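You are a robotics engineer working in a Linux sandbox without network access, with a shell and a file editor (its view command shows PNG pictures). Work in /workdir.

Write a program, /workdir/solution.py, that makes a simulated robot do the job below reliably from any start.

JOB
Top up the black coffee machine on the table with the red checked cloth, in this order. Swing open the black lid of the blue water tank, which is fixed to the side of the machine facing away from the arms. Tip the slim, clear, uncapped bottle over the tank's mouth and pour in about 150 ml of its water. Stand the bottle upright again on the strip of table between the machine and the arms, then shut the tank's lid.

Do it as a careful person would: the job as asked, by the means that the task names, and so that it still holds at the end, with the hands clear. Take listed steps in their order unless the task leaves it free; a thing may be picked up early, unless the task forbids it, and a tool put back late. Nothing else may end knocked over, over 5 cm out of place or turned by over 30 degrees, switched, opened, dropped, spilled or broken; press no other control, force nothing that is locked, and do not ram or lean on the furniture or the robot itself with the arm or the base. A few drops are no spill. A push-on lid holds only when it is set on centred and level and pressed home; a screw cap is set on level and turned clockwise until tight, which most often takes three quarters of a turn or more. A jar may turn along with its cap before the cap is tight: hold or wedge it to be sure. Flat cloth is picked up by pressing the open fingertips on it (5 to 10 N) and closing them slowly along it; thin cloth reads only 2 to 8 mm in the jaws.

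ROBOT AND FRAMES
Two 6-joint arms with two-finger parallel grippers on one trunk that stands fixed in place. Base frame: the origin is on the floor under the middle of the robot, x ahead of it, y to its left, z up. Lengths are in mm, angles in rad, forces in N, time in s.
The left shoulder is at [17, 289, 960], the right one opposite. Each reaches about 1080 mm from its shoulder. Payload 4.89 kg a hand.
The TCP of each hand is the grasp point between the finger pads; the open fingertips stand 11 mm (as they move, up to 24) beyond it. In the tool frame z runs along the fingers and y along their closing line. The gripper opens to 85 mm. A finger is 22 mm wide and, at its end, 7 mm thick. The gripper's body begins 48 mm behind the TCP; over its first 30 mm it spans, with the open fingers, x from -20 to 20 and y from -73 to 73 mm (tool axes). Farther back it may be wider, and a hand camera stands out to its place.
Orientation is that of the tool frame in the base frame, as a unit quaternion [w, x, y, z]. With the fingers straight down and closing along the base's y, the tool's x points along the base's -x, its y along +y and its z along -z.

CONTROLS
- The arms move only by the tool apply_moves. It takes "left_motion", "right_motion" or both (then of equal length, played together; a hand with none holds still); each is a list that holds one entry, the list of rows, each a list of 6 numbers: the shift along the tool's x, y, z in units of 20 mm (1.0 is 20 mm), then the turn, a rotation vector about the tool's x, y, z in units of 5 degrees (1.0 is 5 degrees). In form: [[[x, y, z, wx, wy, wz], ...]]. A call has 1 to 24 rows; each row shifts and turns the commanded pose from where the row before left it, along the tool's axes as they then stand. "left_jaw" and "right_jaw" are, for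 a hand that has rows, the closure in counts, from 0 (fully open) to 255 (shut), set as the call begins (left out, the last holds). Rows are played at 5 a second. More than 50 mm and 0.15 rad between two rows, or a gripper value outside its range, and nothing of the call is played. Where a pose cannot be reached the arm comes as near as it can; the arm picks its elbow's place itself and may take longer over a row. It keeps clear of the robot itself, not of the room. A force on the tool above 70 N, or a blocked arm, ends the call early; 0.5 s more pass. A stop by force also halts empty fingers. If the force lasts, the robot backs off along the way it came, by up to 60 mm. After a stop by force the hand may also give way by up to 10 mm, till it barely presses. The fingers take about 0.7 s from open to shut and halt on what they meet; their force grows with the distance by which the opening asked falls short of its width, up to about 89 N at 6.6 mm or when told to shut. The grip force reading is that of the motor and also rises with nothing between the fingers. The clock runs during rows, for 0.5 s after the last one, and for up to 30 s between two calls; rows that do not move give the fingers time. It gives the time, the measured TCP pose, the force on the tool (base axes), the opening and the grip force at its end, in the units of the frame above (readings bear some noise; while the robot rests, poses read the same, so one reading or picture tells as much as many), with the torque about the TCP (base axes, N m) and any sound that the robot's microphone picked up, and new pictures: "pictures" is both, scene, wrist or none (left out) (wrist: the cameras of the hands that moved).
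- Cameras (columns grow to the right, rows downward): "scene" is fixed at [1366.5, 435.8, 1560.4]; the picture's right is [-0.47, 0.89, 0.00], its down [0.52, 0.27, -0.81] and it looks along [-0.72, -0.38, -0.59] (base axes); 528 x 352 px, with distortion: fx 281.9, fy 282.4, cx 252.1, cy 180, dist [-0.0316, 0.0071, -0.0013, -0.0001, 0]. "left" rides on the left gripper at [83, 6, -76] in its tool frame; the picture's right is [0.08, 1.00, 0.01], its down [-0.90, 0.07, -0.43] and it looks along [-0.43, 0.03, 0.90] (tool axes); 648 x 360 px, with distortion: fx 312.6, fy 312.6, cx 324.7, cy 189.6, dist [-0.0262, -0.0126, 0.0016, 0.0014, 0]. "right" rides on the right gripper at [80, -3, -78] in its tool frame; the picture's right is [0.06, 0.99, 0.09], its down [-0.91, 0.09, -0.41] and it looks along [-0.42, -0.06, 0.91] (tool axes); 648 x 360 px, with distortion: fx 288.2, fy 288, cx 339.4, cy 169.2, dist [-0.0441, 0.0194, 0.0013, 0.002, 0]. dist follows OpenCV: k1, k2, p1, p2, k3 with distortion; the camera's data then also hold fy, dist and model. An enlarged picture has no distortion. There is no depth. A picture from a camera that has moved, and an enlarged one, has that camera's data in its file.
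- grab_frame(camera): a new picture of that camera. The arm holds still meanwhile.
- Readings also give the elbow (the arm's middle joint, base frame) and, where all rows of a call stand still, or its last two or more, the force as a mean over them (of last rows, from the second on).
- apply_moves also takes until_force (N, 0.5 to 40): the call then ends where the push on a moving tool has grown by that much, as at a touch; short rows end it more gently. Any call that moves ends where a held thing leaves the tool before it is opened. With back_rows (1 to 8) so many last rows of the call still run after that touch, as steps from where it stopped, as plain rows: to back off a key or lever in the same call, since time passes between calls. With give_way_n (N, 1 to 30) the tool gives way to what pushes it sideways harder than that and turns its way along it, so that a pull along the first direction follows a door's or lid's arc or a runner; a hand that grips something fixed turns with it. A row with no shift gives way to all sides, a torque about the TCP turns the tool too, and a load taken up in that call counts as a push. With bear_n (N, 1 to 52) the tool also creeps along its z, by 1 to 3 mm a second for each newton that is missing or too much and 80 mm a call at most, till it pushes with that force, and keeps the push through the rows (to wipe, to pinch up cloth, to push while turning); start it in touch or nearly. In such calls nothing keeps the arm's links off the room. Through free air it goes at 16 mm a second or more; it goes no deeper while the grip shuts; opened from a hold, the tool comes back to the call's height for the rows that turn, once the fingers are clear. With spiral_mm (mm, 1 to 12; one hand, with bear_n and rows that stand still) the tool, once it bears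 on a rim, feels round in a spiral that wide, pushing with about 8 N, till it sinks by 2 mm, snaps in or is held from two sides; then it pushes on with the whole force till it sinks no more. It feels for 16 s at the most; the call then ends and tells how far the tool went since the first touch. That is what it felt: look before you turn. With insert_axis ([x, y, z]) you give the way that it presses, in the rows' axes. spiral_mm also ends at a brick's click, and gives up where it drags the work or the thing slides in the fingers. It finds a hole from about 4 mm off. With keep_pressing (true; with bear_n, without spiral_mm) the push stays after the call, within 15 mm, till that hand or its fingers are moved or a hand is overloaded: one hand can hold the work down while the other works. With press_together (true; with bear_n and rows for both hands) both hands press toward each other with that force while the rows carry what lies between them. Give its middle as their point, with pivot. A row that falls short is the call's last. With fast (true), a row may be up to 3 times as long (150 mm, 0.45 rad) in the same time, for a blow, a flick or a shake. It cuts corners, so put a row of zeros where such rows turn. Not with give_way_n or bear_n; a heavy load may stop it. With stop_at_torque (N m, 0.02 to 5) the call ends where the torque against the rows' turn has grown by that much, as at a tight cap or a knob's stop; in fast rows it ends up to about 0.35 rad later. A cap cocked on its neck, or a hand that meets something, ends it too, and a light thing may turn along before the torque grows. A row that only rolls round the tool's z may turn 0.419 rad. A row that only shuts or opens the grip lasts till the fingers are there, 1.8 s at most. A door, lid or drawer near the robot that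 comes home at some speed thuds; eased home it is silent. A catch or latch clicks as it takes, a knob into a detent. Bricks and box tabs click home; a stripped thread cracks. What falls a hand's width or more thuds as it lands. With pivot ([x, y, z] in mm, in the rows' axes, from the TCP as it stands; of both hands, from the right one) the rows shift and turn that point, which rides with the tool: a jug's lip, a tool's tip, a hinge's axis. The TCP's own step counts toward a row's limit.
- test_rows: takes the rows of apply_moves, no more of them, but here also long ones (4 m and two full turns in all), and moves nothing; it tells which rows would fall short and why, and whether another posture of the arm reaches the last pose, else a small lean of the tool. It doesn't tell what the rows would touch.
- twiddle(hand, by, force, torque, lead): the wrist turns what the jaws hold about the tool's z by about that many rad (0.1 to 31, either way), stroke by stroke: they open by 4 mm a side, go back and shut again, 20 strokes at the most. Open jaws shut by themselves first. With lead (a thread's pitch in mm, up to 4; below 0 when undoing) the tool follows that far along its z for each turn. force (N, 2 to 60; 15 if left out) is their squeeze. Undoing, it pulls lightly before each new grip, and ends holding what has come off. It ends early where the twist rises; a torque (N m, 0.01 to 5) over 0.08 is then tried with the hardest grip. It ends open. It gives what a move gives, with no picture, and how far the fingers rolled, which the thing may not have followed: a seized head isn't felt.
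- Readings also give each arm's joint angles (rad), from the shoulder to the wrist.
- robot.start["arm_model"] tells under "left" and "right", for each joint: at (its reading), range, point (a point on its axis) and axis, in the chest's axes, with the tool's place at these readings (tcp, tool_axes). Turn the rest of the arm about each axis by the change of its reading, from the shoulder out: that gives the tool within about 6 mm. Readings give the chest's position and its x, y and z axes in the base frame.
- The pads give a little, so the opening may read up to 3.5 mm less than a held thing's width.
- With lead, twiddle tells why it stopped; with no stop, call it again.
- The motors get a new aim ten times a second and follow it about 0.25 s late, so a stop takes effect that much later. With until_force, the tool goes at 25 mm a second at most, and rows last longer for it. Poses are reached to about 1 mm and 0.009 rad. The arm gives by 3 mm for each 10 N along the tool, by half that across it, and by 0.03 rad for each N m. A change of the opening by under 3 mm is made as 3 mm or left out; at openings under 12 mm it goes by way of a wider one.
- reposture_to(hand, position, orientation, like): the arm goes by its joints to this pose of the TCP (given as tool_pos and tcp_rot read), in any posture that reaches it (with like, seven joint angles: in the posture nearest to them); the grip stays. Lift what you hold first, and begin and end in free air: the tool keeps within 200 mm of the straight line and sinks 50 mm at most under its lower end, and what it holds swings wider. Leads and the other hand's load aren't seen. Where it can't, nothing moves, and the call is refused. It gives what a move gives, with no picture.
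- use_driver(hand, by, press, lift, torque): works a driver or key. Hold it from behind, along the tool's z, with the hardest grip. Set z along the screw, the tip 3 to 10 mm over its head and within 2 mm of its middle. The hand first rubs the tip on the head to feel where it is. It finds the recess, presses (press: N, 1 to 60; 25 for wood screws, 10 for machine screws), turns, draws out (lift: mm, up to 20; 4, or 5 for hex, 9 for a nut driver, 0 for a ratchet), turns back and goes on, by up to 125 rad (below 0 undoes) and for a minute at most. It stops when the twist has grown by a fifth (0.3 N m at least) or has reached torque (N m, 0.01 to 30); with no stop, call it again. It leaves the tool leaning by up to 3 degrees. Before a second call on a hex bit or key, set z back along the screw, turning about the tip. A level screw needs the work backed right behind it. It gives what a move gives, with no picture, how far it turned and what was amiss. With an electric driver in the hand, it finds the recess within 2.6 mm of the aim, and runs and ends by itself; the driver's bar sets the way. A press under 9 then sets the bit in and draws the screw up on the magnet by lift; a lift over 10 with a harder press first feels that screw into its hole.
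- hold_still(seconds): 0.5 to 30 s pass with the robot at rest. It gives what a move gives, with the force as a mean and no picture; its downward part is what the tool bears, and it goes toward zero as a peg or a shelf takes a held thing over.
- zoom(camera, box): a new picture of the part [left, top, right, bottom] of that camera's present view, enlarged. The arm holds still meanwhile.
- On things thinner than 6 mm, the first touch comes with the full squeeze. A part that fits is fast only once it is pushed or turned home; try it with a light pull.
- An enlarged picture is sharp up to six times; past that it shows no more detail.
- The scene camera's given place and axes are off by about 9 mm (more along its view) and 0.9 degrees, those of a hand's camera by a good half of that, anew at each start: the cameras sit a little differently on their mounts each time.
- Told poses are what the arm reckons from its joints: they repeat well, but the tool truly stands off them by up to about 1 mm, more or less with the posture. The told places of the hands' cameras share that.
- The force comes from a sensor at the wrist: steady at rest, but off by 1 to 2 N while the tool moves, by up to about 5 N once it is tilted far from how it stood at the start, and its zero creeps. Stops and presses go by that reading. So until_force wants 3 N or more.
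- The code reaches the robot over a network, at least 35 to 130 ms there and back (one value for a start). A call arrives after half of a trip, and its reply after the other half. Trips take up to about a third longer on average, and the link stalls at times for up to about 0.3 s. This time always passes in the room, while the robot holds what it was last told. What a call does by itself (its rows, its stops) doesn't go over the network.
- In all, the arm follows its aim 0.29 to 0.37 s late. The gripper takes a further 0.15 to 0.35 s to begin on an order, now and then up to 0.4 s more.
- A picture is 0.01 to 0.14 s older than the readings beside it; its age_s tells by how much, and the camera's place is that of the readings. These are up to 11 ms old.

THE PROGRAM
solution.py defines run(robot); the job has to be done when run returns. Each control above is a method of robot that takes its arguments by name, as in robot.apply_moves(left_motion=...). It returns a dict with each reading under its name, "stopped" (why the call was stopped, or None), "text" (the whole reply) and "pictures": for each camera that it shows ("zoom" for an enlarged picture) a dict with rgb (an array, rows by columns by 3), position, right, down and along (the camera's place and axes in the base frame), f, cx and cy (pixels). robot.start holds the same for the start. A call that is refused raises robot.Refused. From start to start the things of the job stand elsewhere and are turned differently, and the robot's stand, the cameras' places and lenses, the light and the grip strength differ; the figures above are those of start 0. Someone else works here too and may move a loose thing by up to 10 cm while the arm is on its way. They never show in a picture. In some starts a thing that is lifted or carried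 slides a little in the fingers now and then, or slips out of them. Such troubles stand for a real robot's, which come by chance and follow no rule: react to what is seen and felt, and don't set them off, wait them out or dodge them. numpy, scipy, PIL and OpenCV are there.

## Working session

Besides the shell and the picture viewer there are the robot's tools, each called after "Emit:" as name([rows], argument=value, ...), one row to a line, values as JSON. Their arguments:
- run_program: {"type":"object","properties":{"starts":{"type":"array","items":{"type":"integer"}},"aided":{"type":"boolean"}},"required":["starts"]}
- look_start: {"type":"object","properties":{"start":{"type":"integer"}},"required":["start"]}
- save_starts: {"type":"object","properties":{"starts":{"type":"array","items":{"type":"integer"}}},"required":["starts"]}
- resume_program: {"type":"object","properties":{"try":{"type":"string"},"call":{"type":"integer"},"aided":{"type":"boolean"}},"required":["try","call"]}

Start 0 reads:
t: 0.0
left_tool_pos: [338.8, 188.2, 1348.0]
left_tcp_rot: [-0.001, 0.0, 1.0, 0.001]
left_force: [0.0, 0.0, 0.0]
left_moment: [0.0, 0.0, 0.0]
left_width: 85.1
left_gripper_force: 0.0
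left_joint angles: [0.316, -0.215, 0.0, 1.206, 0.99, 1.571, 0.316]
left_elbow: [-28.0, 440.9, 1375.0]
right_tool_pos: [373.4, -105.6, 1310.2]
right_tcp_rot: [0.0, -0.001, 1.0, 0.0]
right_force: [0.0, 0.0, 0.0]
right_moment: [0.0, 0.0, 0.0]
right_width: 85.1
right_gripper_force: 0.0
right_joint angles: [0.48, -0.073, 0.0, 1.199, 1.126, 1.571, 0.48]
right_elbow: [28.9, -428.0, 1384.0]
chest position: [0.1, 0.1, 960.1]
chest axes: [[1.0, 0.0, 0.0], [0.0, 1.0, 0.0], [0.0, 0.0, 1.0]]
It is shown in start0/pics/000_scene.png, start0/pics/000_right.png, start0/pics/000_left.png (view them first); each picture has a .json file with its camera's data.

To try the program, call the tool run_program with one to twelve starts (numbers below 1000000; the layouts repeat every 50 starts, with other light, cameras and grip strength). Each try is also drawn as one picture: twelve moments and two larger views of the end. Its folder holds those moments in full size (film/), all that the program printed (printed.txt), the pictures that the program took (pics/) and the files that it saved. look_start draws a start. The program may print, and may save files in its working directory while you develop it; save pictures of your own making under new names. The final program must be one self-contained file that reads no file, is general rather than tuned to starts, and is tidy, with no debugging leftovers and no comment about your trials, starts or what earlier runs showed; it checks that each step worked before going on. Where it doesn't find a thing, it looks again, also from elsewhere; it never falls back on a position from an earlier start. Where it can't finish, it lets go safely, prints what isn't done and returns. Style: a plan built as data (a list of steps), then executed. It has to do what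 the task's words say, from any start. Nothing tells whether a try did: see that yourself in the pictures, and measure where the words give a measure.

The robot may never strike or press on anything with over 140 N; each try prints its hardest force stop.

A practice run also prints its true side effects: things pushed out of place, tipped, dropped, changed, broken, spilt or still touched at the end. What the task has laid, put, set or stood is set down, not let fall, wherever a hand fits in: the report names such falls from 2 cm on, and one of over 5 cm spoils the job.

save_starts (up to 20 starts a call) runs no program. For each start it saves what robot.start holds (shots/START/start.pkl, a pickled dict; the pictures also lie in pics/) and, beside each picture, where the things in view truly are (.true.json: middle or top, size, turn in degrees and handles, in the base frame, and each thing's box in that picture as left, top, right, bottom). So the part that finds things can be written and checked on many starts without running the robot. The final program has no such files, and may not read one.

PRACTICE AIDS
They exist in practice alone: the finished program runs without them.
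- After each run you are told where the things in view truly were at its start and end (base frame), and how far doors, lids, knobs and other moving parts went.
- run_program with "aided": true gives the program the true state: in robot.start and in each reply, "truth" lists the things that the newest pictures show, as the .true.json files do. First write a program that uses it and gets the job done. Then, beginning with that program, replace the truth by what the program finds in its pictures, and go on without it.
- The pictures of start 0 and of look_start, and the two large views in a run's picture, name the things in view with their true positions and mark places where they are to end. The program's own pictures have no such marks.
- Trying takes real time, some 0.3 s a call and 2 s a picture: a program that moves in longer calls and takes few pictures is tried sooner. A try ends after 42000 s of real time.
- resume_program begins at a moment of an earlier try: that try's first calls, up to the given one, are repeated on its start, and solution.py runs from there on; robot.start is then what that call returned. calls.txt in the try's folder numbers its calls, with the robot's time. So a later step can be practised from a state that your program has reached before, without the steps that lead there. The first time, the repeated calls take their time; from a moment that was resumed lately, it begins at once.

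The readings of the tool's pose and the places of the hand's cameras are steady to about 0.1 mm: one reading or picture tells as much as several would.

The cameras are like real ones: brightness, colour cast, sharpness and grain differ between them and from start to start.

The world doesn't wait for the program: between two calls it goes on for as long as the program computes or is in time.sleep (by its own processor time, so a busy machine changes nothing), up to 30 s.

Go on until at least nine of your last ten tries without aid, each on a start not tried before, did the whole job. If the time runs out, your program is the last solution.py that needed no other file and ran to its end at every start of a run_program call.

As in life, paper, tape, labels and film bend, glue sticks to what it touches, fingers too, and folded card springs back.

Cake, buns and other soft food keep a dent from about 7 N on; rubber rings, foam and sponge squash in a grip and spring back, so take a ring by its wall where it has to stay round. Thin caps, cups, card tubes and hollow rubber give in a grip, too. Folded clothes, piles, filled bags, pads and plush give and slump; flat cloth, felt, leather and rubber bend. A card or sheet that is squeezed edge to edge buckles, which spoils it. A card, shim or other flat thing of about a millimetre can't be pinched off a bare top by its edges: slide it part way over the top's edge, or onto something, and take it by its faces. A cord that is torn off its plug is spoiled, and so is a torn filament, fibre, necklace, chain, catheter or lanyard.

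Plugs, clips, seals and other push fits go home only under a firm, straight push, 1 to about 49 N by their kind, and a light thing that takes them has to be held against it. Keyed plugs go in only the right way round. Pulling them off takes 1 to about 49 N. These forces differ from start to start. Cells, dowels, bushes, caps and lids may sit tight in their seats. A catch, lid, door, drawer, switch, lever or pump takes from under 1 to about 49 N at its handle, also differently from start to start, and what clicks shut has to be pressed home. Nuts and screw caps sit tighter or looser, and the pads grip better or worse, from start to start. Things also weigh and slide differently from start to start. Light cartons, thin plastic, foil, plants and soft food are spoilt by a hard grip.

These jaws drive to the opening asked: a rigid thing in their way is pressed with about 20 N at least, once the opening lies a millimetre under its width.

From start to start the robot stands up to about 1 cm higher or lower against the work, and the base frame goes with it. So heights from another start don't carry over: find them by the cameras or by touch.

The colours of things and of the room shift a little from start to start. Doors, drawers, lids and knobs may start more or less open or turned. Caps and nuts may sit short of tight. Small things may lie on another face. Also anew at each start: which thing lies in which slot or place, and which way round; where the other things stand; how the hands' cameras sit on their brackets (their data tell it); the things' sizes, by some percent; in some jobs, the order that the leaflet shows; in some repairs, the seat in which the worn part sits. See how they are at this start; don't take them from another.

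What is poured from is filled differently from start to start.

```bash
cd /workdir && ls -laR . | head -50 && cat start0/pics/*.json; nproc; free -g; python3 -c "import cv2, numpy, scipy; print(cv2.__version__, numpy.__version__, scipy.__version__)"
```

```text
.:
total 16
drwxr-xr-x  4 agent agent 4096 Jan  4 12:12 .
drwxr-xr-x 22 root  root  4096 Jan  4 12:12 ..
drwxr-xr-x  2 agent agent 4096 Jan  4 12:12 pics
drwxr-xr-x  3 agent agent 4096 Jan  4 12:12 start0

./pics:
total 8
drwxr-xr-x 2 agent agent 4096 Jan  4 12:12 .
drwxr-xr-x 4 agent agent 4096 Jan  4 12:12 ..

./start0:
total 12
drwxr-xr-x 3 agent agent 4096 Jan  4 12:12 .
drwxr-xr-x 4 agent agent 4096 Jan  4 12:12 ..
drwxr-xr-x 2 agent agent 4096 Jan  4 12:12 pics

./start0/pics:
total 980
drwxr-xr-x 2 agent agent   4096 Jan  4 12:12 .
drwxr-xr-x 3 agent agent   4096 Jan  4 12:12 ..
-rw-r--r-- 1 agent agent    275 Jan  1  1970 000_left.json
-rw-r--r-- 1 agent agent 350853 Jan  1  1970 000_left.png
-rw-r--r-- 1 agent agent    270 Jan  1  1970 000_right.json
-rw-r--r-- 1 agent agent 337247 Jan  1  1970 000_right.png
-rw-r--r-- 1 agent agent    277 Jan  1  1970 000_scene.json
-rw-r--r-- 1 agent agent 286873 Jan  1  1970 000_scene.png
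{"position": [257.8, 192.1, 1424.3], "right": [-0.0795, 0.9968, -0.0053], "down": [0.8999, 0.074, 0.4296], "along": [0.4287, 0.0294, -0.9029], "f": 312.6, "cx": 324.7, "cy": 189.6, "fy": 312.6, "dist": [-0.0262, -0.0126, 0.0016, 0.0014, 0], "model": "radial", "age_s": 0.022}{"position": [295.4, -109.4, 1388.0], "right": [-0.0593, 0.9938, -0.0935], "down": [0.9051, 0.093, 0.415], "along": [0.4211, -0.06, -0.905], "f": 288.2, "cx": 339.4, "cy": 169.2, "fy": 288.0, "dist": [-0.0441, 0.0194, 0.0013, 0.002, 0], "model": "radial", "age_s": 0.03}{"position": [1366.5, 435.8, 1560.4], "right": [-0.4651, 0.8852, 0.0], "down": [0.5194, 0.2729, -0.8098], "along": [-0.7168, -0.3767, -0.5867], "f": 281.9, "cx": 252.1, "cy": 180.0, "fy": 282.4, "dist": [-0.0316, 0.0071, -0.0013, -0.0001, 0], "model": "radial", "age_s": 0.035}2
               total        used        free      shared  buff/cache   available
Mem:               3           0           3           0           0           3
Swap:              0           0           0
4.12.0 2.3.5 1.16.1
```

View /workdir/start0/pics/000_scene.png

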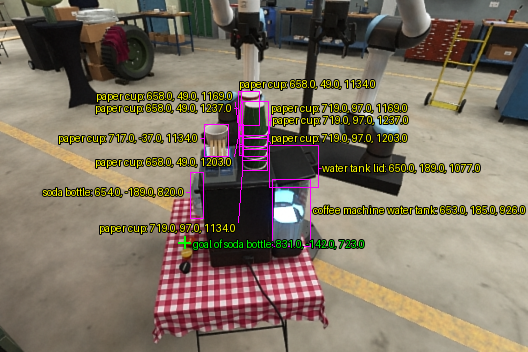

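View /workdir/start0/pics/000_right.png

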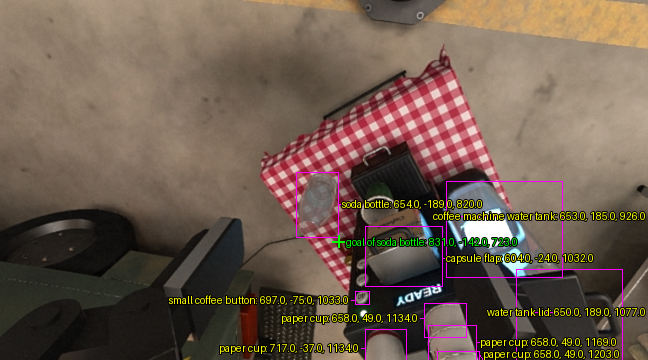

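View /workdir/start0/pics/000_left.png

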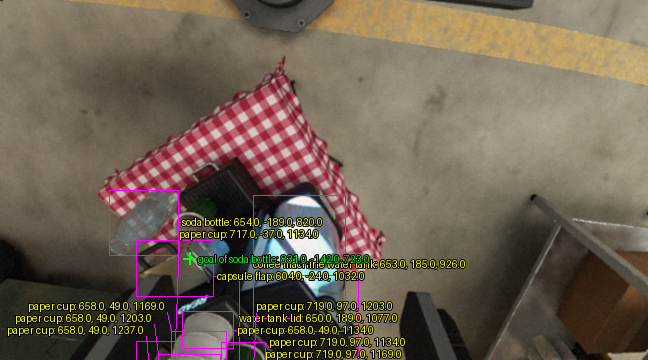

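Emit:
save_starts(starts=[0,1,2,3,4,5,6,7,8,9,10,11,12,13,14,15,16,17,18,19])

```text
shots/0: start.pkl, pics/000_scene.true.json, pics/000_right.true.json, pics/000_left.true.json
shots/1: start.pkl, pics/000_scene.true.json, pics/000_right.true.json, pics/000_left.true.json
shots/2: start.pkl, pics/000_scene.true.json, pics/000_right.true.json, pics/000_left.true.json
shots/3: start.pkl, pics/000_scene.true.json, pics/000_right.true.json, pics/000_left.true.json
shots/4: start.pkl, pics/000_scene.true.json, pics/000_right.true.json, pics/000_left.true.json
shots/5: start.pkl, pics/000_scene.true.json, pics/000_right.true.json, pics/000_left.true.json
shots/6: start.pkl, pics/000_scene.true.json, pics/000_right.true.json, pics/000_left.true.json
shots/7: start.pkl, pics/000_scene.true.json, pics/000_right.true.json, pics/000_left.true.json
shots/8: start.pkl, pics/000_scene.true.json, pics/000_right.true.json, pics/000_left.true.json
shots/9: start.pkl, pics/000_scene.true.json, pics/000_right.true.json, pics/000_left.true.json
shots/10: start.pkl, pics/000_scene.true.json, pics/000_right.true.json, pics/000_left.true.json
shots/11: start.pkl, pics/000_scene.true.json, pics/000_right.true.json, pics/000_left.true.json
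shots/12: start.pkl, pics/000_scene.true.json, pics/000_right.true.json, pics/000_left.true.json
shots/13: start.pkl, pics/000_scene.true.json, pics/000_right.true.json, pics/000_left.true.json
shots/14: start.pkl, pics/000_scene.true.json, pics/000_right.true.json, pics/000_left.true.json
shots/15: start.pkl, pics/000_scene.true.json, pics/000_right.true.json, pics/000_left.true.json
shots/16: start.pkl, pics/000_scene.true.json, pics/000_right.true.json, pics/000_left.true.json
shots/17: start.pkl, pics/000_scene.true.json, pics/000_right.true.json, pics/000_left.true.json
shots/18: start.pkl, pics/000_scene.true.json, pics/000_right.true.json, pics/000_left.true.json
shots/19: start.pkl, pics/000_scene.true.json, pics/000_right.true.json, pics/000_left.true.json
```

Emit:
look_start(start=1)

```text
t: 0.0
left_tool_pos: [399.3, 256.2, 1291.5]
left_tcp_rot: [0.0, 0.0, 1.0, 0.0]
left_force: [0.0, 0.0, 0.0]
left_moment: [0.0, 0.0, 0.0]
left_width: 85.1
left_gripper_force: 0.0
left_joint angles: [0.087, -0.25, 0.0, 1.396, 1.147, 1.571, 0.086]
left_elbow: [-45.0, 422.0, 1372.0]
right_tool_pos: [383.2, -58.8, 1330.2]
right_tcp_rot: [0.0, 0.001, 1.0, 0.001]
right_force: [0.0, 0.0, 0.0]
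right_moment: [0.0, 0.0, 0.0]
right_width: 85.1
right_gripper_force: 0.0
right_joint angles: [0.56, 0.051, 0.0, 1.019, 1.072, 1.569, 0.562]
right_elbow: [75.1, -402.9, 1384.0]
chest position: [0.1, 0.1, 960.0]
chest axes: [[1.0, 0.0, 0.0], [0.0, 1.0, 0.0], [0.0, 0.0, 1.0]]
pictures: runs/002_start1/pics/000_scene.png, runs/002_start1/pics/000_right.png, runs/002_start1/pics/000_left.png
```

```bash
cd /workdir && cat shots/0/pics/000_scene.true.json; echo; cat shots/0/pics/000_right.true.json; echo; python3 -c "
import pickle
d=pickle.load(open('shots/0/start.pkl','rb'))
for k,v in d.items():
    if k=='pictures':
        for c,p in v.items(): print(c,{a:(b if a!='rgb' else b.shape) for a,b in p.items()})
    else: print(k,v)
"
```

```text
{"time_s": 0.0, "things": [{"name": "water tank lid", "centre": [650.0, 189.0, 1077.0], "handles": [[608.0, 248.0, 1095.0]], "moves": "turns", "axis": [0.83, 0.56, 0.0], "pivot": [657.0, 123.0, 1070.0], "now": 13.5, "shut_open": [0.0, 80.0], "box": [269, 145, 318, 187]}, {"name": "soda bottle", "centre": [654.0, -189.0, 820.0], "size": [80.0, 76.0, 195.0], "yaw": 140.0, "tilt": 0, "foot_top_z": [723.0, 918.0], "box": [190, 172, 203, 218]}, {"name": "coffee machine water tank", "centre": [653.0, 185.0, 926.0], "size": [116.0, 174.0, 255.0], "yaw": -56.0, "tilt": 0, "foot_top_z": [798.0, 1053.0], "box": [272, 179, 310, 246]}, {"name": "coffee table", "top": [831.0, -142.0, 723.0], "size": [480.0, 120.0], "yaw": -146.0}, {"name": "paper cup", "centre": [658.0, 49.0, 1237.0], "size": [71.0, 68.0, 85.0], "yaw": 177.0, "tilt": 180, "foot_top_z": [1195.0, 1280.0], "box": [238, 91, 259, 125]}, {"name": "paper cup", "centre": [658.0, 49.0, 1203.0], "size": [71.0, 68.0, 85.0], "yaw": 177.0, "tilt": 180, "foot_top_z": [1160.0, 1246.0], "box": [238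, 124, 243, 136]}, {"name": "paper cup", "centre": [658.0, 49.0, 1169.0], "size": [71.0, 68.0, 85.0], "yaw": 177.0, "tilt": 180, "foot_top_z": [1126.0, 1211.0], "box": [239, 135, 243, 146]}, {"name": "paper cup", "centre": [658.0, 49.0, 1134.0], "size": [71.0, 68.0, 85.0], "yaw": 177.0, "tilt": 180, "foot_top_z": [1091.0, 1177.0], "box": [239, 144, 243, 155]}, {"name": "capsule flap", "centre": [604.0, -24.0, 1032.0], "handles": [[563.0, -52.0, 1032.0]], "moves": "turns", "axis": [-0.56, 0.83, 0.0], "pivot": [640.0, 0.0, 1032.0], "now": -0.0, "shut_open": [0.0, 85.0]}, {"name": "paper cup", "centre": [717.0, -37.0, 1134.0], "size": [71.0, 68.0, 85.0], "yaw": 177.0, "tilt": 0, "foot_top_z": [1091.0, 1177.0], "box": [204, 124, 228, 156]}, {"name": "paper cup", "centre": [719.0, 97.0, 1237.0], "size": [71.0, 68.0, 85.0], "yaw": 177.0, "tilt": 180, "foot_top_z": [1195.0, 1280.0], "box": [242, 101, 268, 138]}, {"name": "paper cup", "centre": [719.0, 97.0, 1203.0], "size": [71.0, 68.0, 85.0], "yaw": 177.0, "tilt": 180, "foot_top_z": [1160.0, 1246.0], "box": [242, 135, 267, 149]}, {"name": "paper cup", "centre": [719.0, 97.0, 1169.0], "size": [71.0, 68.0, 85.0], "yaw": 177.0, "tilt": 180, "foot_top_z": [1126.0, 1211.0], "box": [242, 146, 267, 160]}, {"name": "small coffee button", "centre": [697.0, -75.0, 1033.0], "handles": [[695.0, -77.0, 1033.0]], "moves": "slides", "axis": [0.83, 0.56, 0.0], "now": -0.0, "shut_open": [0.0, 4.0]}, {"name": "paper cup", "centre": [719.0, 97.0, 1134.0], "size": [71.0, 68.0, 85.0], "yaw": 177.0, "tilt": 180, "foot_top_z": [1091.0, 1177.0], "box": [242, 156, 267, 170]}]}
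{"time_s": 0.0, "things": [{"name": "water tank lid", "centre": [650.0, 189.0, 1077.0], "handles": [[608.0, 248.0, 1095.0]], "moves": "turns", "axis": [0.83, 0.56, 0.0], "pivot": [657.0, 123.0, 1070.0], "now": 13.5, "shut_open": [0.0, 80.0], "box": [516, 269, 622, 360]}, {"name": "soda bottle", "centre": [654.0, -189.0, 820.0], "size": [80.0, 76.0, 195.0], "yaw": 140.0, "tilt": 0, "foot_top_z": [723.0, 918.0], "box": [296, 172, 338, 237]}, {"name": "coffee machine water tank", "centre": [653.0, 185.0, 926.0], "size": [116.0, 174.0, 255.0], "yaw": -56.0, "tilt": 0, "foot_top_z": [798.0, 1053.0], "box": [446, 181, 562, 277]}, {"name": "coffee table", "top": [831.0, -142.0, 723.0], "size": [480.0, 120.0], "yaw": -146.0}, {"name": "paper cup", "centre": [658.0, 49.0, 1237.0], "size": [71.0, 68.0, 85.0], "yaw": 177.0, "tilt": 180, "foot_top_z": [1195.0, 1280.0]}, {"name": "paper cup", "centre": [658.0, 49.0, 1203.0], "size": [71.0, 68.0, 85.0], "yaw": 177.0, "tilt": 180, "foot_top_z": [1160.0, 1246.0], "box": [437, 351, 479, 363]}, {"name": "paper cup", "centre": [658.0, 49.0, 1169.0], "size": [71.0, 68.0, 85.0], "yaw": 177.0, "tilt": 180, "foot_top_z": [1126.0, 1211.0], "box": [428, 325, 476, 363]}, {"name": "paper cup", "centre": [658.0, 49.0, 1134.0], "size": [71.0, 68.0, 85.0], "yaw": 177.0, "tilt": 180, "foot_top_z": [1091.0, 1177.0], "box": [424, 303, 466, 337]}, {"name": "capsule flap", "centre": [604.0, -24.0, 1032.0], "handles": [[563.0, -52.0, 1032.0]], "moves": "turns", "axis": [-0.56, 0.83, 0.0], "pivot": [640.0, 0.0, 1032.0], "now": -0.0, "shut_open": [0.0, 85.0], "box": [365, 226, 442, 286]}, {"name": "paper cup", "centre": [717.0, -37.0, 1134.0], "size": [71.0, 68.0, 85.0], "yaw": 177.0, "tilt": 0, "foot_top_z": [1091.0, 1177.0], "box": [365, 329, 406, 363]}, {"name":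 "paper cup", "centre": [719.0, 97.0, 1237.0], "size": [71.0, 68.0, 85.0], "yaw": 177.0, "tilt": 180, "foot_top_z": [1195.0, 1280.0]}, {"name": "paper cup", "centre": [719.0, 97.0, 1203.0], "size": [71.0, 68.0, 85.0], "yaw": 177.0, "tilt": 180, "foot_top_z": [1160.0, 1246.0]}, {"name": "paper cup", "centre": [719.0, 97.0, 1169.0], "size": [71.0, 68.0, 85.0], "yaw": 177.0, "tilt": 180, "foot_top_z": [1126.0, 1211.0]}, {"name": "small coffee button", "centre": [697.0, -75.0, 1033.0], "handles": [[695.0, -77.0, 1033.0]], "moves": "slides", "axis": [0.83, 0.56, 0.0], "now": -0.0, "shut_open": [0.0, 4.0], "box": [355, 291, 369, 304]}, {"name": "paper cup", "centre": [719.0, 97.0, 1134.0], "size": [71.0, 68.0, 85.0], "yaw": 177.0, "tilt": 180, "foot_top_z": [1091.0, 1177.0]}]}
stopped None
text t: 0.0
left_tool_pos: [338.8, 188.2, 1348.0]
left_tcp_rot: [-0.001, 0.0, 1.0, 0.001]
left_force: [0.0, 0.0, 0.0]
left_moment: [0.0, 0.0, 0.0]
left_width: 85.1
left_gripper_force: 0.0
left_joint angles: [0.316, -0.215, 0.0, 1.206, 0.99, 1.571, 0.316]
left_elbow: [-28.0, 440.9, 1375.0]
right_tool_pos: [373.4, -105.6, 1310.2]
right_tcp_rot: [0.0, -0.001, 1.0, 0.0]
right_force: [0.0, 0.0, 0.0]
right_moment: [0.0, 0.0, 0.0]
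right_width: 85.1
right_gripper_force: 0.0
right_joint angles: [0.48, -0.073, 0.0, 1.199, 1.126, 1.571, 0.48]
right_elbow: [28.9, -428.0, 1384.0]
chest position: [0.1, 0.1, 960.1]
chest axes: [[1.0, 0.0, 0.0], [0.0, 1.0, 0.0], [0.0, 0.0, 1.0]]
t 0.0
left_tool_pos [338.8, 188.2, 1348.0]
left_tcp_rot [-0.001, 0.0, 1.0, 0.001]
left_force [0.0, 0.0, 0.0]
left_moment [0.0, 0.0, 0.0]
left_width 85.1
left_gripper_force 0.0
left_joint angles [0.316, -0.215, 0.0, 1.206, 0.99, 1.571, 0.316]
left_elbow [-28.0, 440.9, 1375.0]
right_tool_pos [373.4, -105.6, 1310.2]
right_tcp_rot [0.0, -0.001, 1.0, 0.0]
right_force [0.0, 0.0, 0.0]
right_moment [0.0, 0.0, 0.0]
right_width 85.1
right_gripper_force 0.0
right_joint angles [0.48, -0.073, 0.0, 1.199, 1.126, 1.571, 0.48]
right_elbow [28.9, -428.0, 1384.0]
chest position [0.1, 0.1, 960.1]
chest axes [[1.0, 0.0, 0.0], [0.0, 1.0, 0.0], [0.0, 0.0, 1.0]]
scene {'position': array([1366.5,  435.8, 1560.4]), 'right': array([-0.4651,  0.8852,  0.    ]), 'down': array([ 0.5194,  0.2729, -0.8098]), 'along': array([-0.7168, -0.3767, -0.5867]), 'f': 281.9, 'cx': 252.1, 'cy': 180.0, 'fy': 282.4, 'dist': array([-0.0316,  0.0071, -0.0013, -0.0001,  0.    ]), 'model': 'radial', 'age_s': 0.035, 'rgb': (352, 528, 3)}
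right {'position': array([ 295.4, -109.4, 1388. ]), 'right': array([-0.0593,  0.9938, -0.0935]), 'down': array([0.9051, 0.093 , 0.415 ]), 'along': array([ 0.4211, -0.06  , -0.905 ]), 'f': 288.2, 'cx': 339.4, 'cy': 169.2, 'fy': 288.0, 'dist': array([-0.0441,  0.0194,  0.0013,  0.002 ,  0.    ]), 'model': 'radial', 'age_s': 0.03, 'rgb': (360, 648, 3)}
left {'position': array([ 257.8,  192.1, 1424.3]), 'right': array([-0.0795,  0.9968, -0.0053]), 'down': array([0.8999, 0.074 , 0.4296]), 'along': array([ 0.4287,  0.0294, -0.9029]), 'f': 312.6, 'cx': 324.7, 'cy': 189.6, 'fy': 312.6, 'dist': array([-0.0262, -0.0126,  0.0016,  0.0014,  0.    ]), 'model': 'radial', 'age_s': 0.022, 'rgb': (360, 648, 3)}
arm_model {'left': {'at': [0.31556, -0.21485, 0.0, 1.2055, 0.98943, 1.57167, 0.31608], 'range': [[-2.96706, 2.96706], [-1.65806, 1.95477], [0.0, 0.0], [0.03491, 2.86234], [-1.15192, 4.76475], [-2.96706, 2.96706], [-3.05433, 3.05433]], 'point': [[60.0, 420.0, 0.0], [17.2, 288.8, 0.0], [17.2, 288.8, 0.0], [-28.3, 441.5, 415.2], [283.4, 339.7, 630.1], [244.0, 219.0, 630.1], [339.0, 188.1, 529.9]], 'axis': [[0.0, 0.0, -1.0], [0.3103, 0.9506, 0.0], [0.0, 0.0, 0.0], [0.3103, 0.9506, 0.0], [-0.3103, -0.9506, 0.0], [0.9506, -0.3103, -0.0013], [0.001, -0.0012, 1.0]], 'slides': [False, False, False, False, False, False, False], 'tcp': [338.8, 188.2, 387.9], 'tool_axes': [[-1.0, -0.0005, 0.001], [-0.0005, 1.0, 0.0012], [-0.001, 0.0012, -1.0]]}, 'right': {'at': [0.48014, -0.07261, 0.0, 1.19922, 1.12644, 1.5708, 0.47927], 'range': [[-2.96706, 2.96706], [-1.65806, 1.95477], [0.0, 0.0], [0.03491, 2.86234], [-1.15192, 4.76475], [-2.96706, 2.96706], [-3.05433, 3.05433]], 'point': [[60.0, -420.0, 0.0], [-3.7, -297.6, 0.0], [-3.7, -297.6, 0.0], [29.4, -428.0, 423.9], [343.4, -264.6, 592.3], [284.7,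 -151.9, 592.3], [373.4, -105.7, 492.3]], 'axis': [[0.0, 0.0, 1.0], [-0.4619, 0.887, 0.0], [0.0, 0.0, 0.0], [-0.4619, 0.887, 0.0], [0.4619, -0.887, 0.0], [-0.887, -0.4619, 0.0002], [-0.0002, -0.0001, -1.0]], 'slides': [False, False, False, False, False, False, False], 'tcp': [373.4, -105.7, 350.3], 'tool_axes': [[-1.0, -0.0009, 0.0002], [-0.0009, 1.0, -0.0001], [-0.0002, -0.0001, -1.0]]}}
```

Emit:
save_starts(starts=[20,21,22,23,24,25,26,27,28,29])

```text
shots/20: start.pkl, pics/000_scene.true.json, pics/000_right.true.json, pics/000_left.true.json
shots/21: start.pkl, pics/000_scene.true.json, pics/000_right.true.json, pics/000_left.true.json
shots/22: start.pkl, pics/000_scene.true.json, pics/000_right.true.json, pics/000_left.true.json
shots/23: start.pkl, pics/000_scene.true.json, pics/000_right.true.json, pics/000_left.true.json
shots/24: start.pkl, pics/000_scene.true.json, pics/000_right.true.json, pics/000_left.true.json
shots/25: start.pkl, pics/000_scene.true.json, pics/000_right.true.json, pics/000_left.true.json
shots/26: start.pkl, pics/000_scene.true.json, pics/000_right.true.json, pics/000_left.true.json
shots/27: start.pkl, pics/000_scene.true.json, pics/000_right.true.json, pics/000_left.true.json
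shots/28: start.pkl, pics/000_scene.true.json, pics/000_right.true.json, pics/000_left.true.json
shots/29: start.pkl, pics/000_scene.true.json, pics/000_right.true.json, pics/000_left.true.json
```

```bash
cd /workdir && mkdir -p dev && cat > dev/summ.py <<'E'
import json,pickle,sys,glob
import numpy as np
for s in range(30):
    T={}
    for c in ['scene','left','right']:
        for t in json.load(open(f'shots/{s}/pics/000_{c}.true.json'))['things']:
            T.setdefault(t['name'],t)
    d=pickle.load(open(f'shots/{s}/start.pkl','rb'))
    l=T.get('water tank lid');b=T.get('soda bottle');k=T.get('coffee machine water tank');tb=T.get('coffee table')
    print(s,'LID',l and (l['pivot'],l['axis'],l['now'],l['handles']),'\n   TANK',k and(k['centre'],k['size'],k['yaw'],k['foot_top_z']),'\n   BOT',b and(b['centre'],b['size'],b['foot_top_z']),'TAB',tb and(tb['top'],tb['size'],tb['yaw']),'\n   cam',d['pictures']['scene']['position'],d['left_tool_pos'],d['right_tool_pos'], [n for n in T if n not in ('water tank lid','soda bottle','coffee machine water tank','coffee table','paper cup')])
E
python3 dev/summ.py
cat > dev/mont.py <<'E'
import sys,cv2,numpy as np
def mont(ims,cols,out,scale=1):
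    h=max(i.shape[0] for i in ims);w=max(i.shape[1] for i in ims)
    rows=(len(ims)+cols-1)//cols
    M=np.zeros((rows*h,cols*w,3),np.uint8)
    for k,i in enumerate(ims):
        M[k//cols*h:k//cols*h+i.shape[0],k%cols*w:k%cols*w+i.shape[1]]=i
    if scale!=1:M=cv2.resize(M,None,fx=scale,fy=scale,interpolation=cv2.INTER_CUBIC if scale>1 else cv2.INTER_AREA)
    cv2.imwrite(out,M)
if __name__=='__main__':
    mont([cv2.imread(f) for f in sys.argv[4:]],int(sys.argv[2]),sys.argv[1],float(sys.argv[3]))
E
python3 dev/mont.py pics/m_scene.png 3 1.2 shots/{0,1,2,3,4,5,6,7,8}/pics/000_scene.png
python3 dev/mont.py pics/m_hand.png 2 1.3 shots/{0,1,2}/pics/000_{left,right}.png
```

```text
0 LID ([657.0, 123.0, 1070.0], [0.83, 0.56, 0.0], 13.5, [[608.0, 248.0, 1095.0]]) 
   TANK ([653.0, 185.0, 926.0], [116.0, 174.0, 255.0], -56.0, [798.0, 1053.0]) 
   BOT ([654.0, -189.0, 820.0], [80.0, 76.0, 195.0], [723.0, 918.0]) TAB ([831.0, -142.0, 723.0], [480.0, 120.0], -146.0) 
   cam [1366.5  435.8 1560.4] [338.8, 188.2, 1348.0] [373.4, -105.6, 1310.2] ['capsule flap', 'small coffee button']
1 LID ([773.0, 76.0, 1075.0], [-0.78, -0.62, 0.0], 14.6, [[831.0, -44.0, 1102.0]]) 
   TANK ([781.0, 15.0, 931.0], [116.0, 174.0, 255.0], 129.0, [803.0, 1058.0]) 
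   BOT ([690.0, 454.0, 825.0], [80.0, 76.0, 195.0], [728.0, 923.0]) TAB ([579.0, 327.0, 728.0], [480.0, 120.0], 39.0) 
   cam [1440.1 1149.7 2217.6] [399.3, 256.2, 1291.5] [383.2, -58.8, 1330.2] ['wooden stirrer', 'sugar sachet']
2 LID ([624.0, 159.0, 1058.0], [0.85, 0.53, 0.0], -0.0, [[579.0, 288.0, 1051.0]]) 
   TANK ([623.0, 221.0, 914.0], [116.0, 174.0, 255.0], -58.0, [786.0, 1041.0]) 
   BOT ([605.0, -223.0, 808.0], [80.0, 76.0, 195.0], [711.0, 906.0]) TAB ([787.0, -112.0, 711.0], [480.0, 120.0], -148.0) 
   cam [1776.1   96.1 1727.8] [334.0, 196.8, 1333.7] [378.3, -85.3, 1274.0] ['capsule flap', 'small coffee button', 'large coffee button']
3 LID ([633.0, 153.0, 1076.0], [0.79, 0.61, 0.0], -0.0, [[576.0, 277.0, 1069.0]]) 
   TANK ([626.0, 215.0, 931.0], [116.0, 174.0, 255.0], -53.0, [804.0, 1059.0]) 
   BOT ([662.0, -176.0, 826.0], [80.0, 76.0, 195.0], [728.0, 923.0]) TAB ([822.0, -101.0, 728.0], [480.0, 120.0], -143.0) 
   cam [1615.5  192.6 1969.3] [331.1, 203.3, 1335.2] [383.3, -60.6, 1336.3] ['capsule flap', 'small coffee button', 'sugar sachet']
4 LID ([650.0, -129.0, 1059.0], [-0.23, -0.97, 0.0], -0.0, [[773.0, -189.0, 1052.0]]) 
   TANK ([694.0, -173.0, 915.0], [116.0, 174.0, 255.0], 167.0, [787.0, 1042.0]) 
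   BOT ([411.0, 63.0, 809.0], [80.0, 76.0, 195.0], [712.0, 907.0]) TAB ([343.0, -51.0, 712.0], [480.0, 120.0], 77.0) 
   cam [ 772.9  536.4 2121.4] [380.4, 75.2, 1276.0] [339.8, -187.6, 1337.4] ['wooden stirrer', 'sugar sachet']
5 LID ([586.0, -80.0, 1066.0], [-0.16, -0.99, 0.0], -0.0, [[713.0, -131.0, 1059.0]]) 
   TANK ([634.0, -120.0, 921.0], [116.0, 174.0, 255.0], 171.0, [794.0, 1049.0]) 
   BOT ([302.0, 188.0, 816.0], [80.0, 76.0, 195.0], [718.0, 913.0]) TAB ([274.0, -25.0, 718.0], [480.0, 120.0], 81.0) 
   cam [ 988.   843.4 1723.6] [371.4, 113.1, 1282.3] [411.6, -235.9, 1281.8] ['sugar sachet', 'wooden stirrer']
6 LID ([743.0, -132.0, 1073.0], [-0.25, -0.97, 0.0], 13.5, [[862.0, -194.0, 1097.0]]) 
   TANK ([786.0, -176.0, 929.0], [116.0, 174.0, 255.0], 165.0, [801.0, 1056.0]) 
   BOT ([516.0, 104.0, 823.0], [80.0, 76.0, 195.0], [726.0, 921.0]) TAB ([437.0, -47.0, 726.0], [480.0, 120.0], 75.0) 
   cam [ 590.3  612.4 1685.3] [379.5, 79.2, 1289.5] [332.1, -200.1, 1316.9] ['wooden stirrer', 'sugar sachet']
7 LID ([722.0, -35.0, 1059.0], [-0.09, -1.0, 0.0], 15.1, [[849.0, -77.0, 1087.0]]) 
   TANK ([772.0, -72.0, 914.0], [116.0, 174.0, 255.0], 175.0, [787.0, 1042.0]) 
   BOT ([405.0, 152.0, 809.0], [80.0, 76.0, 195.0], [711.0, 906.0]) TAB ([407.0, -1.0, 711.0], [480.0, 120.0], 85.0) 
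   cam [ 451.8  620.2 1745.5] [373.6, 105.6, 1337.0] [364.2, -134.2, 1306.5] ['wooden stirrer', 'sugar sachet']
8 LID ([637.0, -30.0, 1062.0], [-0.11, -0.99, 0.0], 8.8, [[765.0, -75.0, 1076.0]]) 
   TANK ([686.0, -68.0, 918.0], [116.0, 174.0, 255.0], 174.0, [790.0, 1045.0]) 
   BOT ([386.0, 179.0, 812.0], [80.0, 76.0, 195.0], [715.0, 910.0]) TAB ([322.0, 10.0, 715.0], [480.0, 120.0], 84.0) 
   cam [ 368.3  744.8 1596.2] [366.1, 128.4, 1278.3] [412.7, -233.2, 1278.8] ['wooden stirrer', 'sugar sachet']
9 LID ([684.0, 129.0, 1074.0], [0.84, 0.54, 0.0], 12.0, [[639.0, 257.0, 1094.0]]) 
   TANK ([682.0, 191.0, 929.0], [116.0, 174.0, 255.0], -58.0, [802.0, 1056.0]) 
   BOT ([717.0, -143.0, 823.0], [80.0, 76.0, 195.0], [726.0, 921.0]) TAB ([849.0, -141.0, 726.0], [480.0, 120.0], -148.0) 
   cam [1353.1  -88.  1789. ] [398.1, 257.3, 1290.2] [379.5, -81.9, 1289.8] ['capsule flap', 'small coffee button', 'large coffee button']
10 LID ([650.0, 75.0, 1070.0], [-0.06, -1.0, 0.0], 10.1, [[780.0, 36.0, 1087.0]]) 
   TANK ([701.0, 39.0, 926.0], [116.0, 174.0, 255.0], 176.0, [798.0, 1053.0]) 
   BOT ([381.0, 207.0, 820.0], [80.0, 76.0, 195.0], [723.0, 918.0]) TAB ([334.0, 100.0, 723.0], [480.0, 120.0], 86.0) 
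   cam [ 867.4  683.6 2109.9] [331.5, 202.0, 1353.7] [372.3, -107.1, 1286.0] ['wooden stirrer', 'sugar sachet']
11 LID ([713.0, -39.0, 1067.0], [-0.09, -1.0, 0.0], 8.3, [[842.0, -81.0, 1079.0]]) 
   TANK ([763.0, -76.0, 922.0], [116.0, 174.0, 255.0], 175.0, [795.0, 1050.0]) 
   BOT ([440.0, 131.0, 817.0], [80.0, 76.0, 195.0], [719.0, 914.0]) TAB ([398.0, -4.0, 719.0], [480.0, 120.0], 85.0) 
   cam [ 661.4  778.1 2040.6] [355.7, 156.1, 1282.8] [360.6, -144.3, 1321.5] ['wooden stirrer', 'sugar sachet']
12 LID ([697.0, 16.0, 1069.0], [-0.02, -1.0, 0.0], -0.0, [[829.0, -17.0, 1062.0]]) 
   TANK ([749.0, -17.0, 924.0], [116.0, 174.0, 255.0], 179.0, [797.0, 1052.0]) 
   BOT ([384.0, 168.0, 819.0], [80.0, 76.0, 195.0], [721.0, 916.0]) TAB ([380.0, 26.0, 721.0], [480.0, 120.0], 89.0) 
   cam [ 663.5  521.1 1810.5] [344.7, 178.7, 1355.3] [361.7, -140.3, 1285.6] ['wooden stirrer', 'sugar sachet']
13 LID ([799.0, -102.0, 1061.0], [-0.86, -0.5, 0.0], -0.0, [[840.0, -232.0, 1054.0]]) 
   TANK ([798.0, -164.0, 916.0], [116.0, 174.0, 255.0], 120.0, [789.0, 1044.0]) 
   BOT ([795.0, 285.0, 811.0], [80.0, 76.0, 195.0], [713.0, 908.0]) TAB ([644.0, 174.0, 713.0], [480.0, 120.0], 30.0) 
   cam [1166.7  623.7 1622.3] [376.1, 94.5, 1276.6] [344.7, -178.1, 1310.7] ['wooden stirrer', 'sugar sachet']
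14 LID ([906.0, 177.0, 1071.0], [1.0, -0.05, 0.0], 6.4, [[943.0, 309.0, 1079.0]]) 
   TANK ([941.0, 229.0, 926.0], [116.0, 174.0, 255.0], -93.0, [799.0, 1054.0]) 
   BOT ([676.0, -158.0, 821.0], [80.0, 76.0, 195.0], [723.0, 918.0]) TAB ([884.0, -139.0, 723.0], [480.0, 120.0], 177.0) 
   cam [1361.8 -582.3 1629.1] [415.1, 229.2, 1287.7] [373.9, -104.2, 1287.0] []
15 LID ([660.0, -10.0, 1076.0], [-0.04, -1.0, 0.0], 7.9, [[791.0, -46.0, 1088.0]]) 
   TANK ([711.0, -44.0, 932.0], [116.0, 174.0, 255.0], 178.0, [804.0, 1059.0]) 
   BOT ([342.0, 220.0, 826.0], [80.0, 76.0, 195.0], [729.0, 924.0]) TAB ([343.0, 9.0, 729.0], [480.0, 120.0], 88.0) 
   cam [ 782.5  681.3 1589.9] [349.9, 168.4, 1291.7] [366.0, -127.0, 1292.2] ['wooden stirrer', 'sugar sachet']
16 LID ([686.0, -56.0, 1075.0], [-0.03, -1.0, 0.0], 13.0, [[816.0, -91.0, 1098.0]]) 
   TANK ([738.0, -90.0, 931.0], [116.0, 174.0, 255.0], 178.0, [803.0, 1058.0]) 
   BOT ([415.0, 118.0, 825.0], [80.0, 76.0, 195.0], [728.0, 923.0]) TAB ([369.0, -41.0, 728.0], [480.0, 120.0], 88.0) 
   cam [ 590.9  577.6 1727.1] [356.0, 154.4, 1291.6] [341.9, -182.7, 1345.9] ['wooden stirrer', 'sugar sachet']
17 LID ([714.0, -187.0, 1074.0], [-0.25, -0.97, 0.0], -0.0, [[835.0, -249.0, 1067.0]]) 
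   TANK ([757.0, -231.0, 930.0], [116.0, 174.0, 255.0], 166.0, [802.0, 1057.0]) 
   BOT ([501.0, 47.0, 824.0], [80.0, 76.0, 195.0], [727.0, 922.0]) TAB ([408.0, -104.0, 727.0], [480.0, 120.0], 76.0) 
   cam [1163.9  392.2 2002.3] [386.7, 27.2, 1348.3] [349.0, -321.1, 1321.3] ['wooden stirrer', 'sugar sachet']
18 LID ([673.0, -1.0, 1061.0], [-0.06, -1.0, 0.0], -0.0, [[804.0, -40.0, 1054.0]]) 
   TANK ([724.0, -37.0, 916.0], [116.0, 174.0, 255.0], 176.0, [789.0, 1044.0]) 
   BOT ([425.0, 115.0, 811.0], [80.0, 76.0, 195.0], [713.0, 908.0]) TAB ([357.0, 24.0, 713.0], [480.0, 120.0], 86.0) 
   cam [ 865.8  610.3 1609.7] [364.3, 134.5, 1277.4] [415.4, -227.9, 1277.2] ['wooden stirrer', 'sugar sachet']
19 LID ([775.0, 72.0, 1058.0], [0.67, -0.74, 0.0], 14.5, [[892.0, 138.0, 1085.0]]) 
   TANK ([836.0, 84.0, 914.0], [116.0, 174.0, 255.0], -138.0, [786.0, 1041.0]) 
   BOT ([405.0, 31.0, 808.0], [80.0, 76.0, 195.0], [710.0, 905.0]) TAB ([538.0, -137.0, 710.0], [480.0, 120.0], 132.0) 
   cam [ 973.7 -570.3 1725.9] [418.8, 223.3, 1274.2] [373.4, -106.9, 1323.0] ['capsule flap', 'sugar sachet', 'wooden stirrer']
20 LID ([836.0, 70.0, 1064.0], [1.0, -0.06, 0.0], 12.1, [[874.0, 200.0, 1085.0]]) 
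   TANK ([871.0, 122.0, 919.0], [116.0, 174.0, 255.0], -93.0, [792.0, 1046.0]) 
   BOT ([708.0, -198.0, 813.0], [80.0, 76.0, 195.0], [716.0, 911.0]) TAB ([813.0, -246.0, 716.0], [480.0, 120.0], 177.0) 
   cam [1410.5 -433.  2159.8] [353.7, 160.1, 1346.6] [368.2, -122.0, 1280.0] ['capsule flap']
21 LID ([693.0, -56.0, 1071.0], [-0.18, -0.98, 0.0], 7.4, [[818.0, -110.0, 1081.0]]) 
   TANK ([739.0, -97.0, 926.0], [116.0, 174.0, 255.0], 169.0, [799.0, 1054.0]) 
   BOT ([459.0, 164.0, 821.0], [80.0, 76.0, 195.0], [723.0, 918.0]) TAB ([382.0, 7.0, 723.0], [480.0, 120.0], 79.0) 
   cam [ 843.4  585.4 1646.8] [360.4, 144.2, 1287.8] [340.5, -185.7, 1310.2] ['wooden stirrer', 'sugar sachet']
22 LID ([640.0, -116.0, 1061.0], [-0.23, -0.97, 0.0], 15.3, [[760.0, -175.0, 1089.0]]) 
   TANK ([685.0, -160.0, 917.0], [116.0, 174.0, 255.0], 167.0, [789.0, 1044.0]) 
   BOT ([421.0, 109.0, 811.0], [80.0, 76.0, 195.0], [714.0, 909.0]) TAB ([333.0, -39.0, 714.0], [480.0, 120.0], 77.0) 
   cam [1273.4  721.8 2252.1] [384.5, 52.7, 1326.4] [327.2, -208.7, 1358.4] ['wooden stirrer', 'sugar sachet']
23 LID ([630.0, 5.0, 1067.0], [-0.13, -0.99, 0.0], -0.0, [[758.0, -42.0, 1060.0]]) 
   TANK ([678.0, -33.0, 923.0], [116.0, 174.0, 255.0], 173.0, [795.0, 1050.0]) 
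   BOT ([357.0, 184.0, 817.0], [80.0, 76.0, 195.0], [719.0, 914.0]) TAB ([316.0, 51.0, 720.0], [480.0, 120.0], 83.0) 
   cam [ 824.3  498.9 1735.5] [348.1, 170.9, 1283.0] [351.3, -165.2, 1283.0] ['wooden stirrer', 'sugar sachet']
24 LID ([652.0, 104.0, 1071.0], [0.85, 0.52, 0.0], -0.0, [[608.0, 233.0, 1064.0]]) 
   TANK ([652.0, 166.0, 927.0], [116.0, 174.0, 255.0], -58.0, [799.0, 1054.0]) 
   BOT ([644.0, -269.0, 821.0], [80.0, 76.0, 195.0], [724.0, 919.0]) TAB ([814.0, -169.0, 724.0], [480.0, 120.0], -148.0) 
   cam [1398.  -123.9 1707.6] [348.7, 170.2, 1349.3] [369.4, -118.4, 1287.4] ['capsule flap', 'small coffee button', 'large coffee button']
25 LID ([643.0, -65.0, 1066.0], [-0.75, -0.66, 0.0], 12.3, [[707.0, -183.0, 1088.0]]) 
   TANK ([654.0, -126.0, 922.0], [116.0, 174.0, 255.0], 131.0, [794.0, 1049.0]) 
   BOT ([586.0, 256.0, 816.0], [80.0, 76.0, 195.0], [719.0, 914.0]) TAB ([437.0, 176.0, 719.0], [480.0, 120.0], 41.0) 
   cam [ 980.8  328.1 1805.8] [357.8, 151.9, 1282.6] [355.8, -153.4, 1282.2] ['wooden stirrer', 'sugar sachet']
26 LID ([635.0, 21.0, 1076.0], [-0.13, -0.99, 0.0], 7.5, [[763.0, -26.0, 1086.0]]) 
   TANK ([684.0, -18.0, 931.0], [116.0, 174.0, 255.0], 173.0, [804.0, 1059.0]) 
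   BOT ([397.0, 205.0, 826.0], [80.0, 76.0, 195.0], [728.0, 923.0]) TAB ([321.0, 66.0, 728.0], [480.0, 120.0], 83.0) 
   cam [ 757.3 1047.9 1768.4] [342.5, 182.3, 1291.8] [369.8, -117.8, 1292.6] ['wooden stirrer', 'sugar sachet']
27 LID ([660.0, 78.0, 1072.0], [0.86, 0.51, 0.0], 8.1, [[618.0, 207.0, 1084.0]]) 
   TANK ([660.0, 140.0, 928.0], [116.0, 174.0, 255.0], -59.0, [800.0, 1055.0]) 
   BOT ([671.0, -271.0, 822.0], [80.0, 76.0, 195.0], [725.0, 920.0]) TAB ([816.0, -198.0, 725.0], [480.0, 120.0], -149.0) 
   cam [1578.5  -22.  2029.8] [341.2, 186.6, 1357.7] [368.0, -123.4, 1288.2] ['capsule flap', 'small coffee button', 'large coffee button']
28 LID ([888.0, 129.0, 1075.0], [1.0, -0.09, 0.0], -0.0, [[930.0, 259.0, 1068.0]]) 
   TANK ([924.0, 179.0, 930.0], [116.0, 174.0, 255.0], -95.0, [803.0, 1058.0]) 
   BOT ([725.0, -146.0, 825.0], [80.0, 76.0, 195.0], [727.0, 922.0]) TAB ([854.0, -186.0, 727.0], [480.0, 120.0], 175.0) 
   cam [1329.7 -323.9 1837. ] [349.3, 168.2, 1326.5] [359.6, -146.6, 1337.4] []
29 LID ([703.0, -9.0, 1059.0], [-0.06, -1.0, 0.0], 6.5, [[834.0, -46.0, 1067.0]]) 
   TANK ([754.0, -44.0, 915.0], [116.0, 174.0, 255.0], 177.0, [787.0, 1042.0]) 
   BOT ([458.0, 126.0, 809.0], [80.0, 76.0, 195.0], [712.0, 907.0]) TAB ([386.0, 14.0, 712.0], [480.0, 120.0], 87.0) 
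   cam [ 181.2 -700.  1671.4] [364.6, 133.6, 1276.1] [354.4, -160.4, 1275.4] ['wooden stirrer', 'sugar sachet']
```

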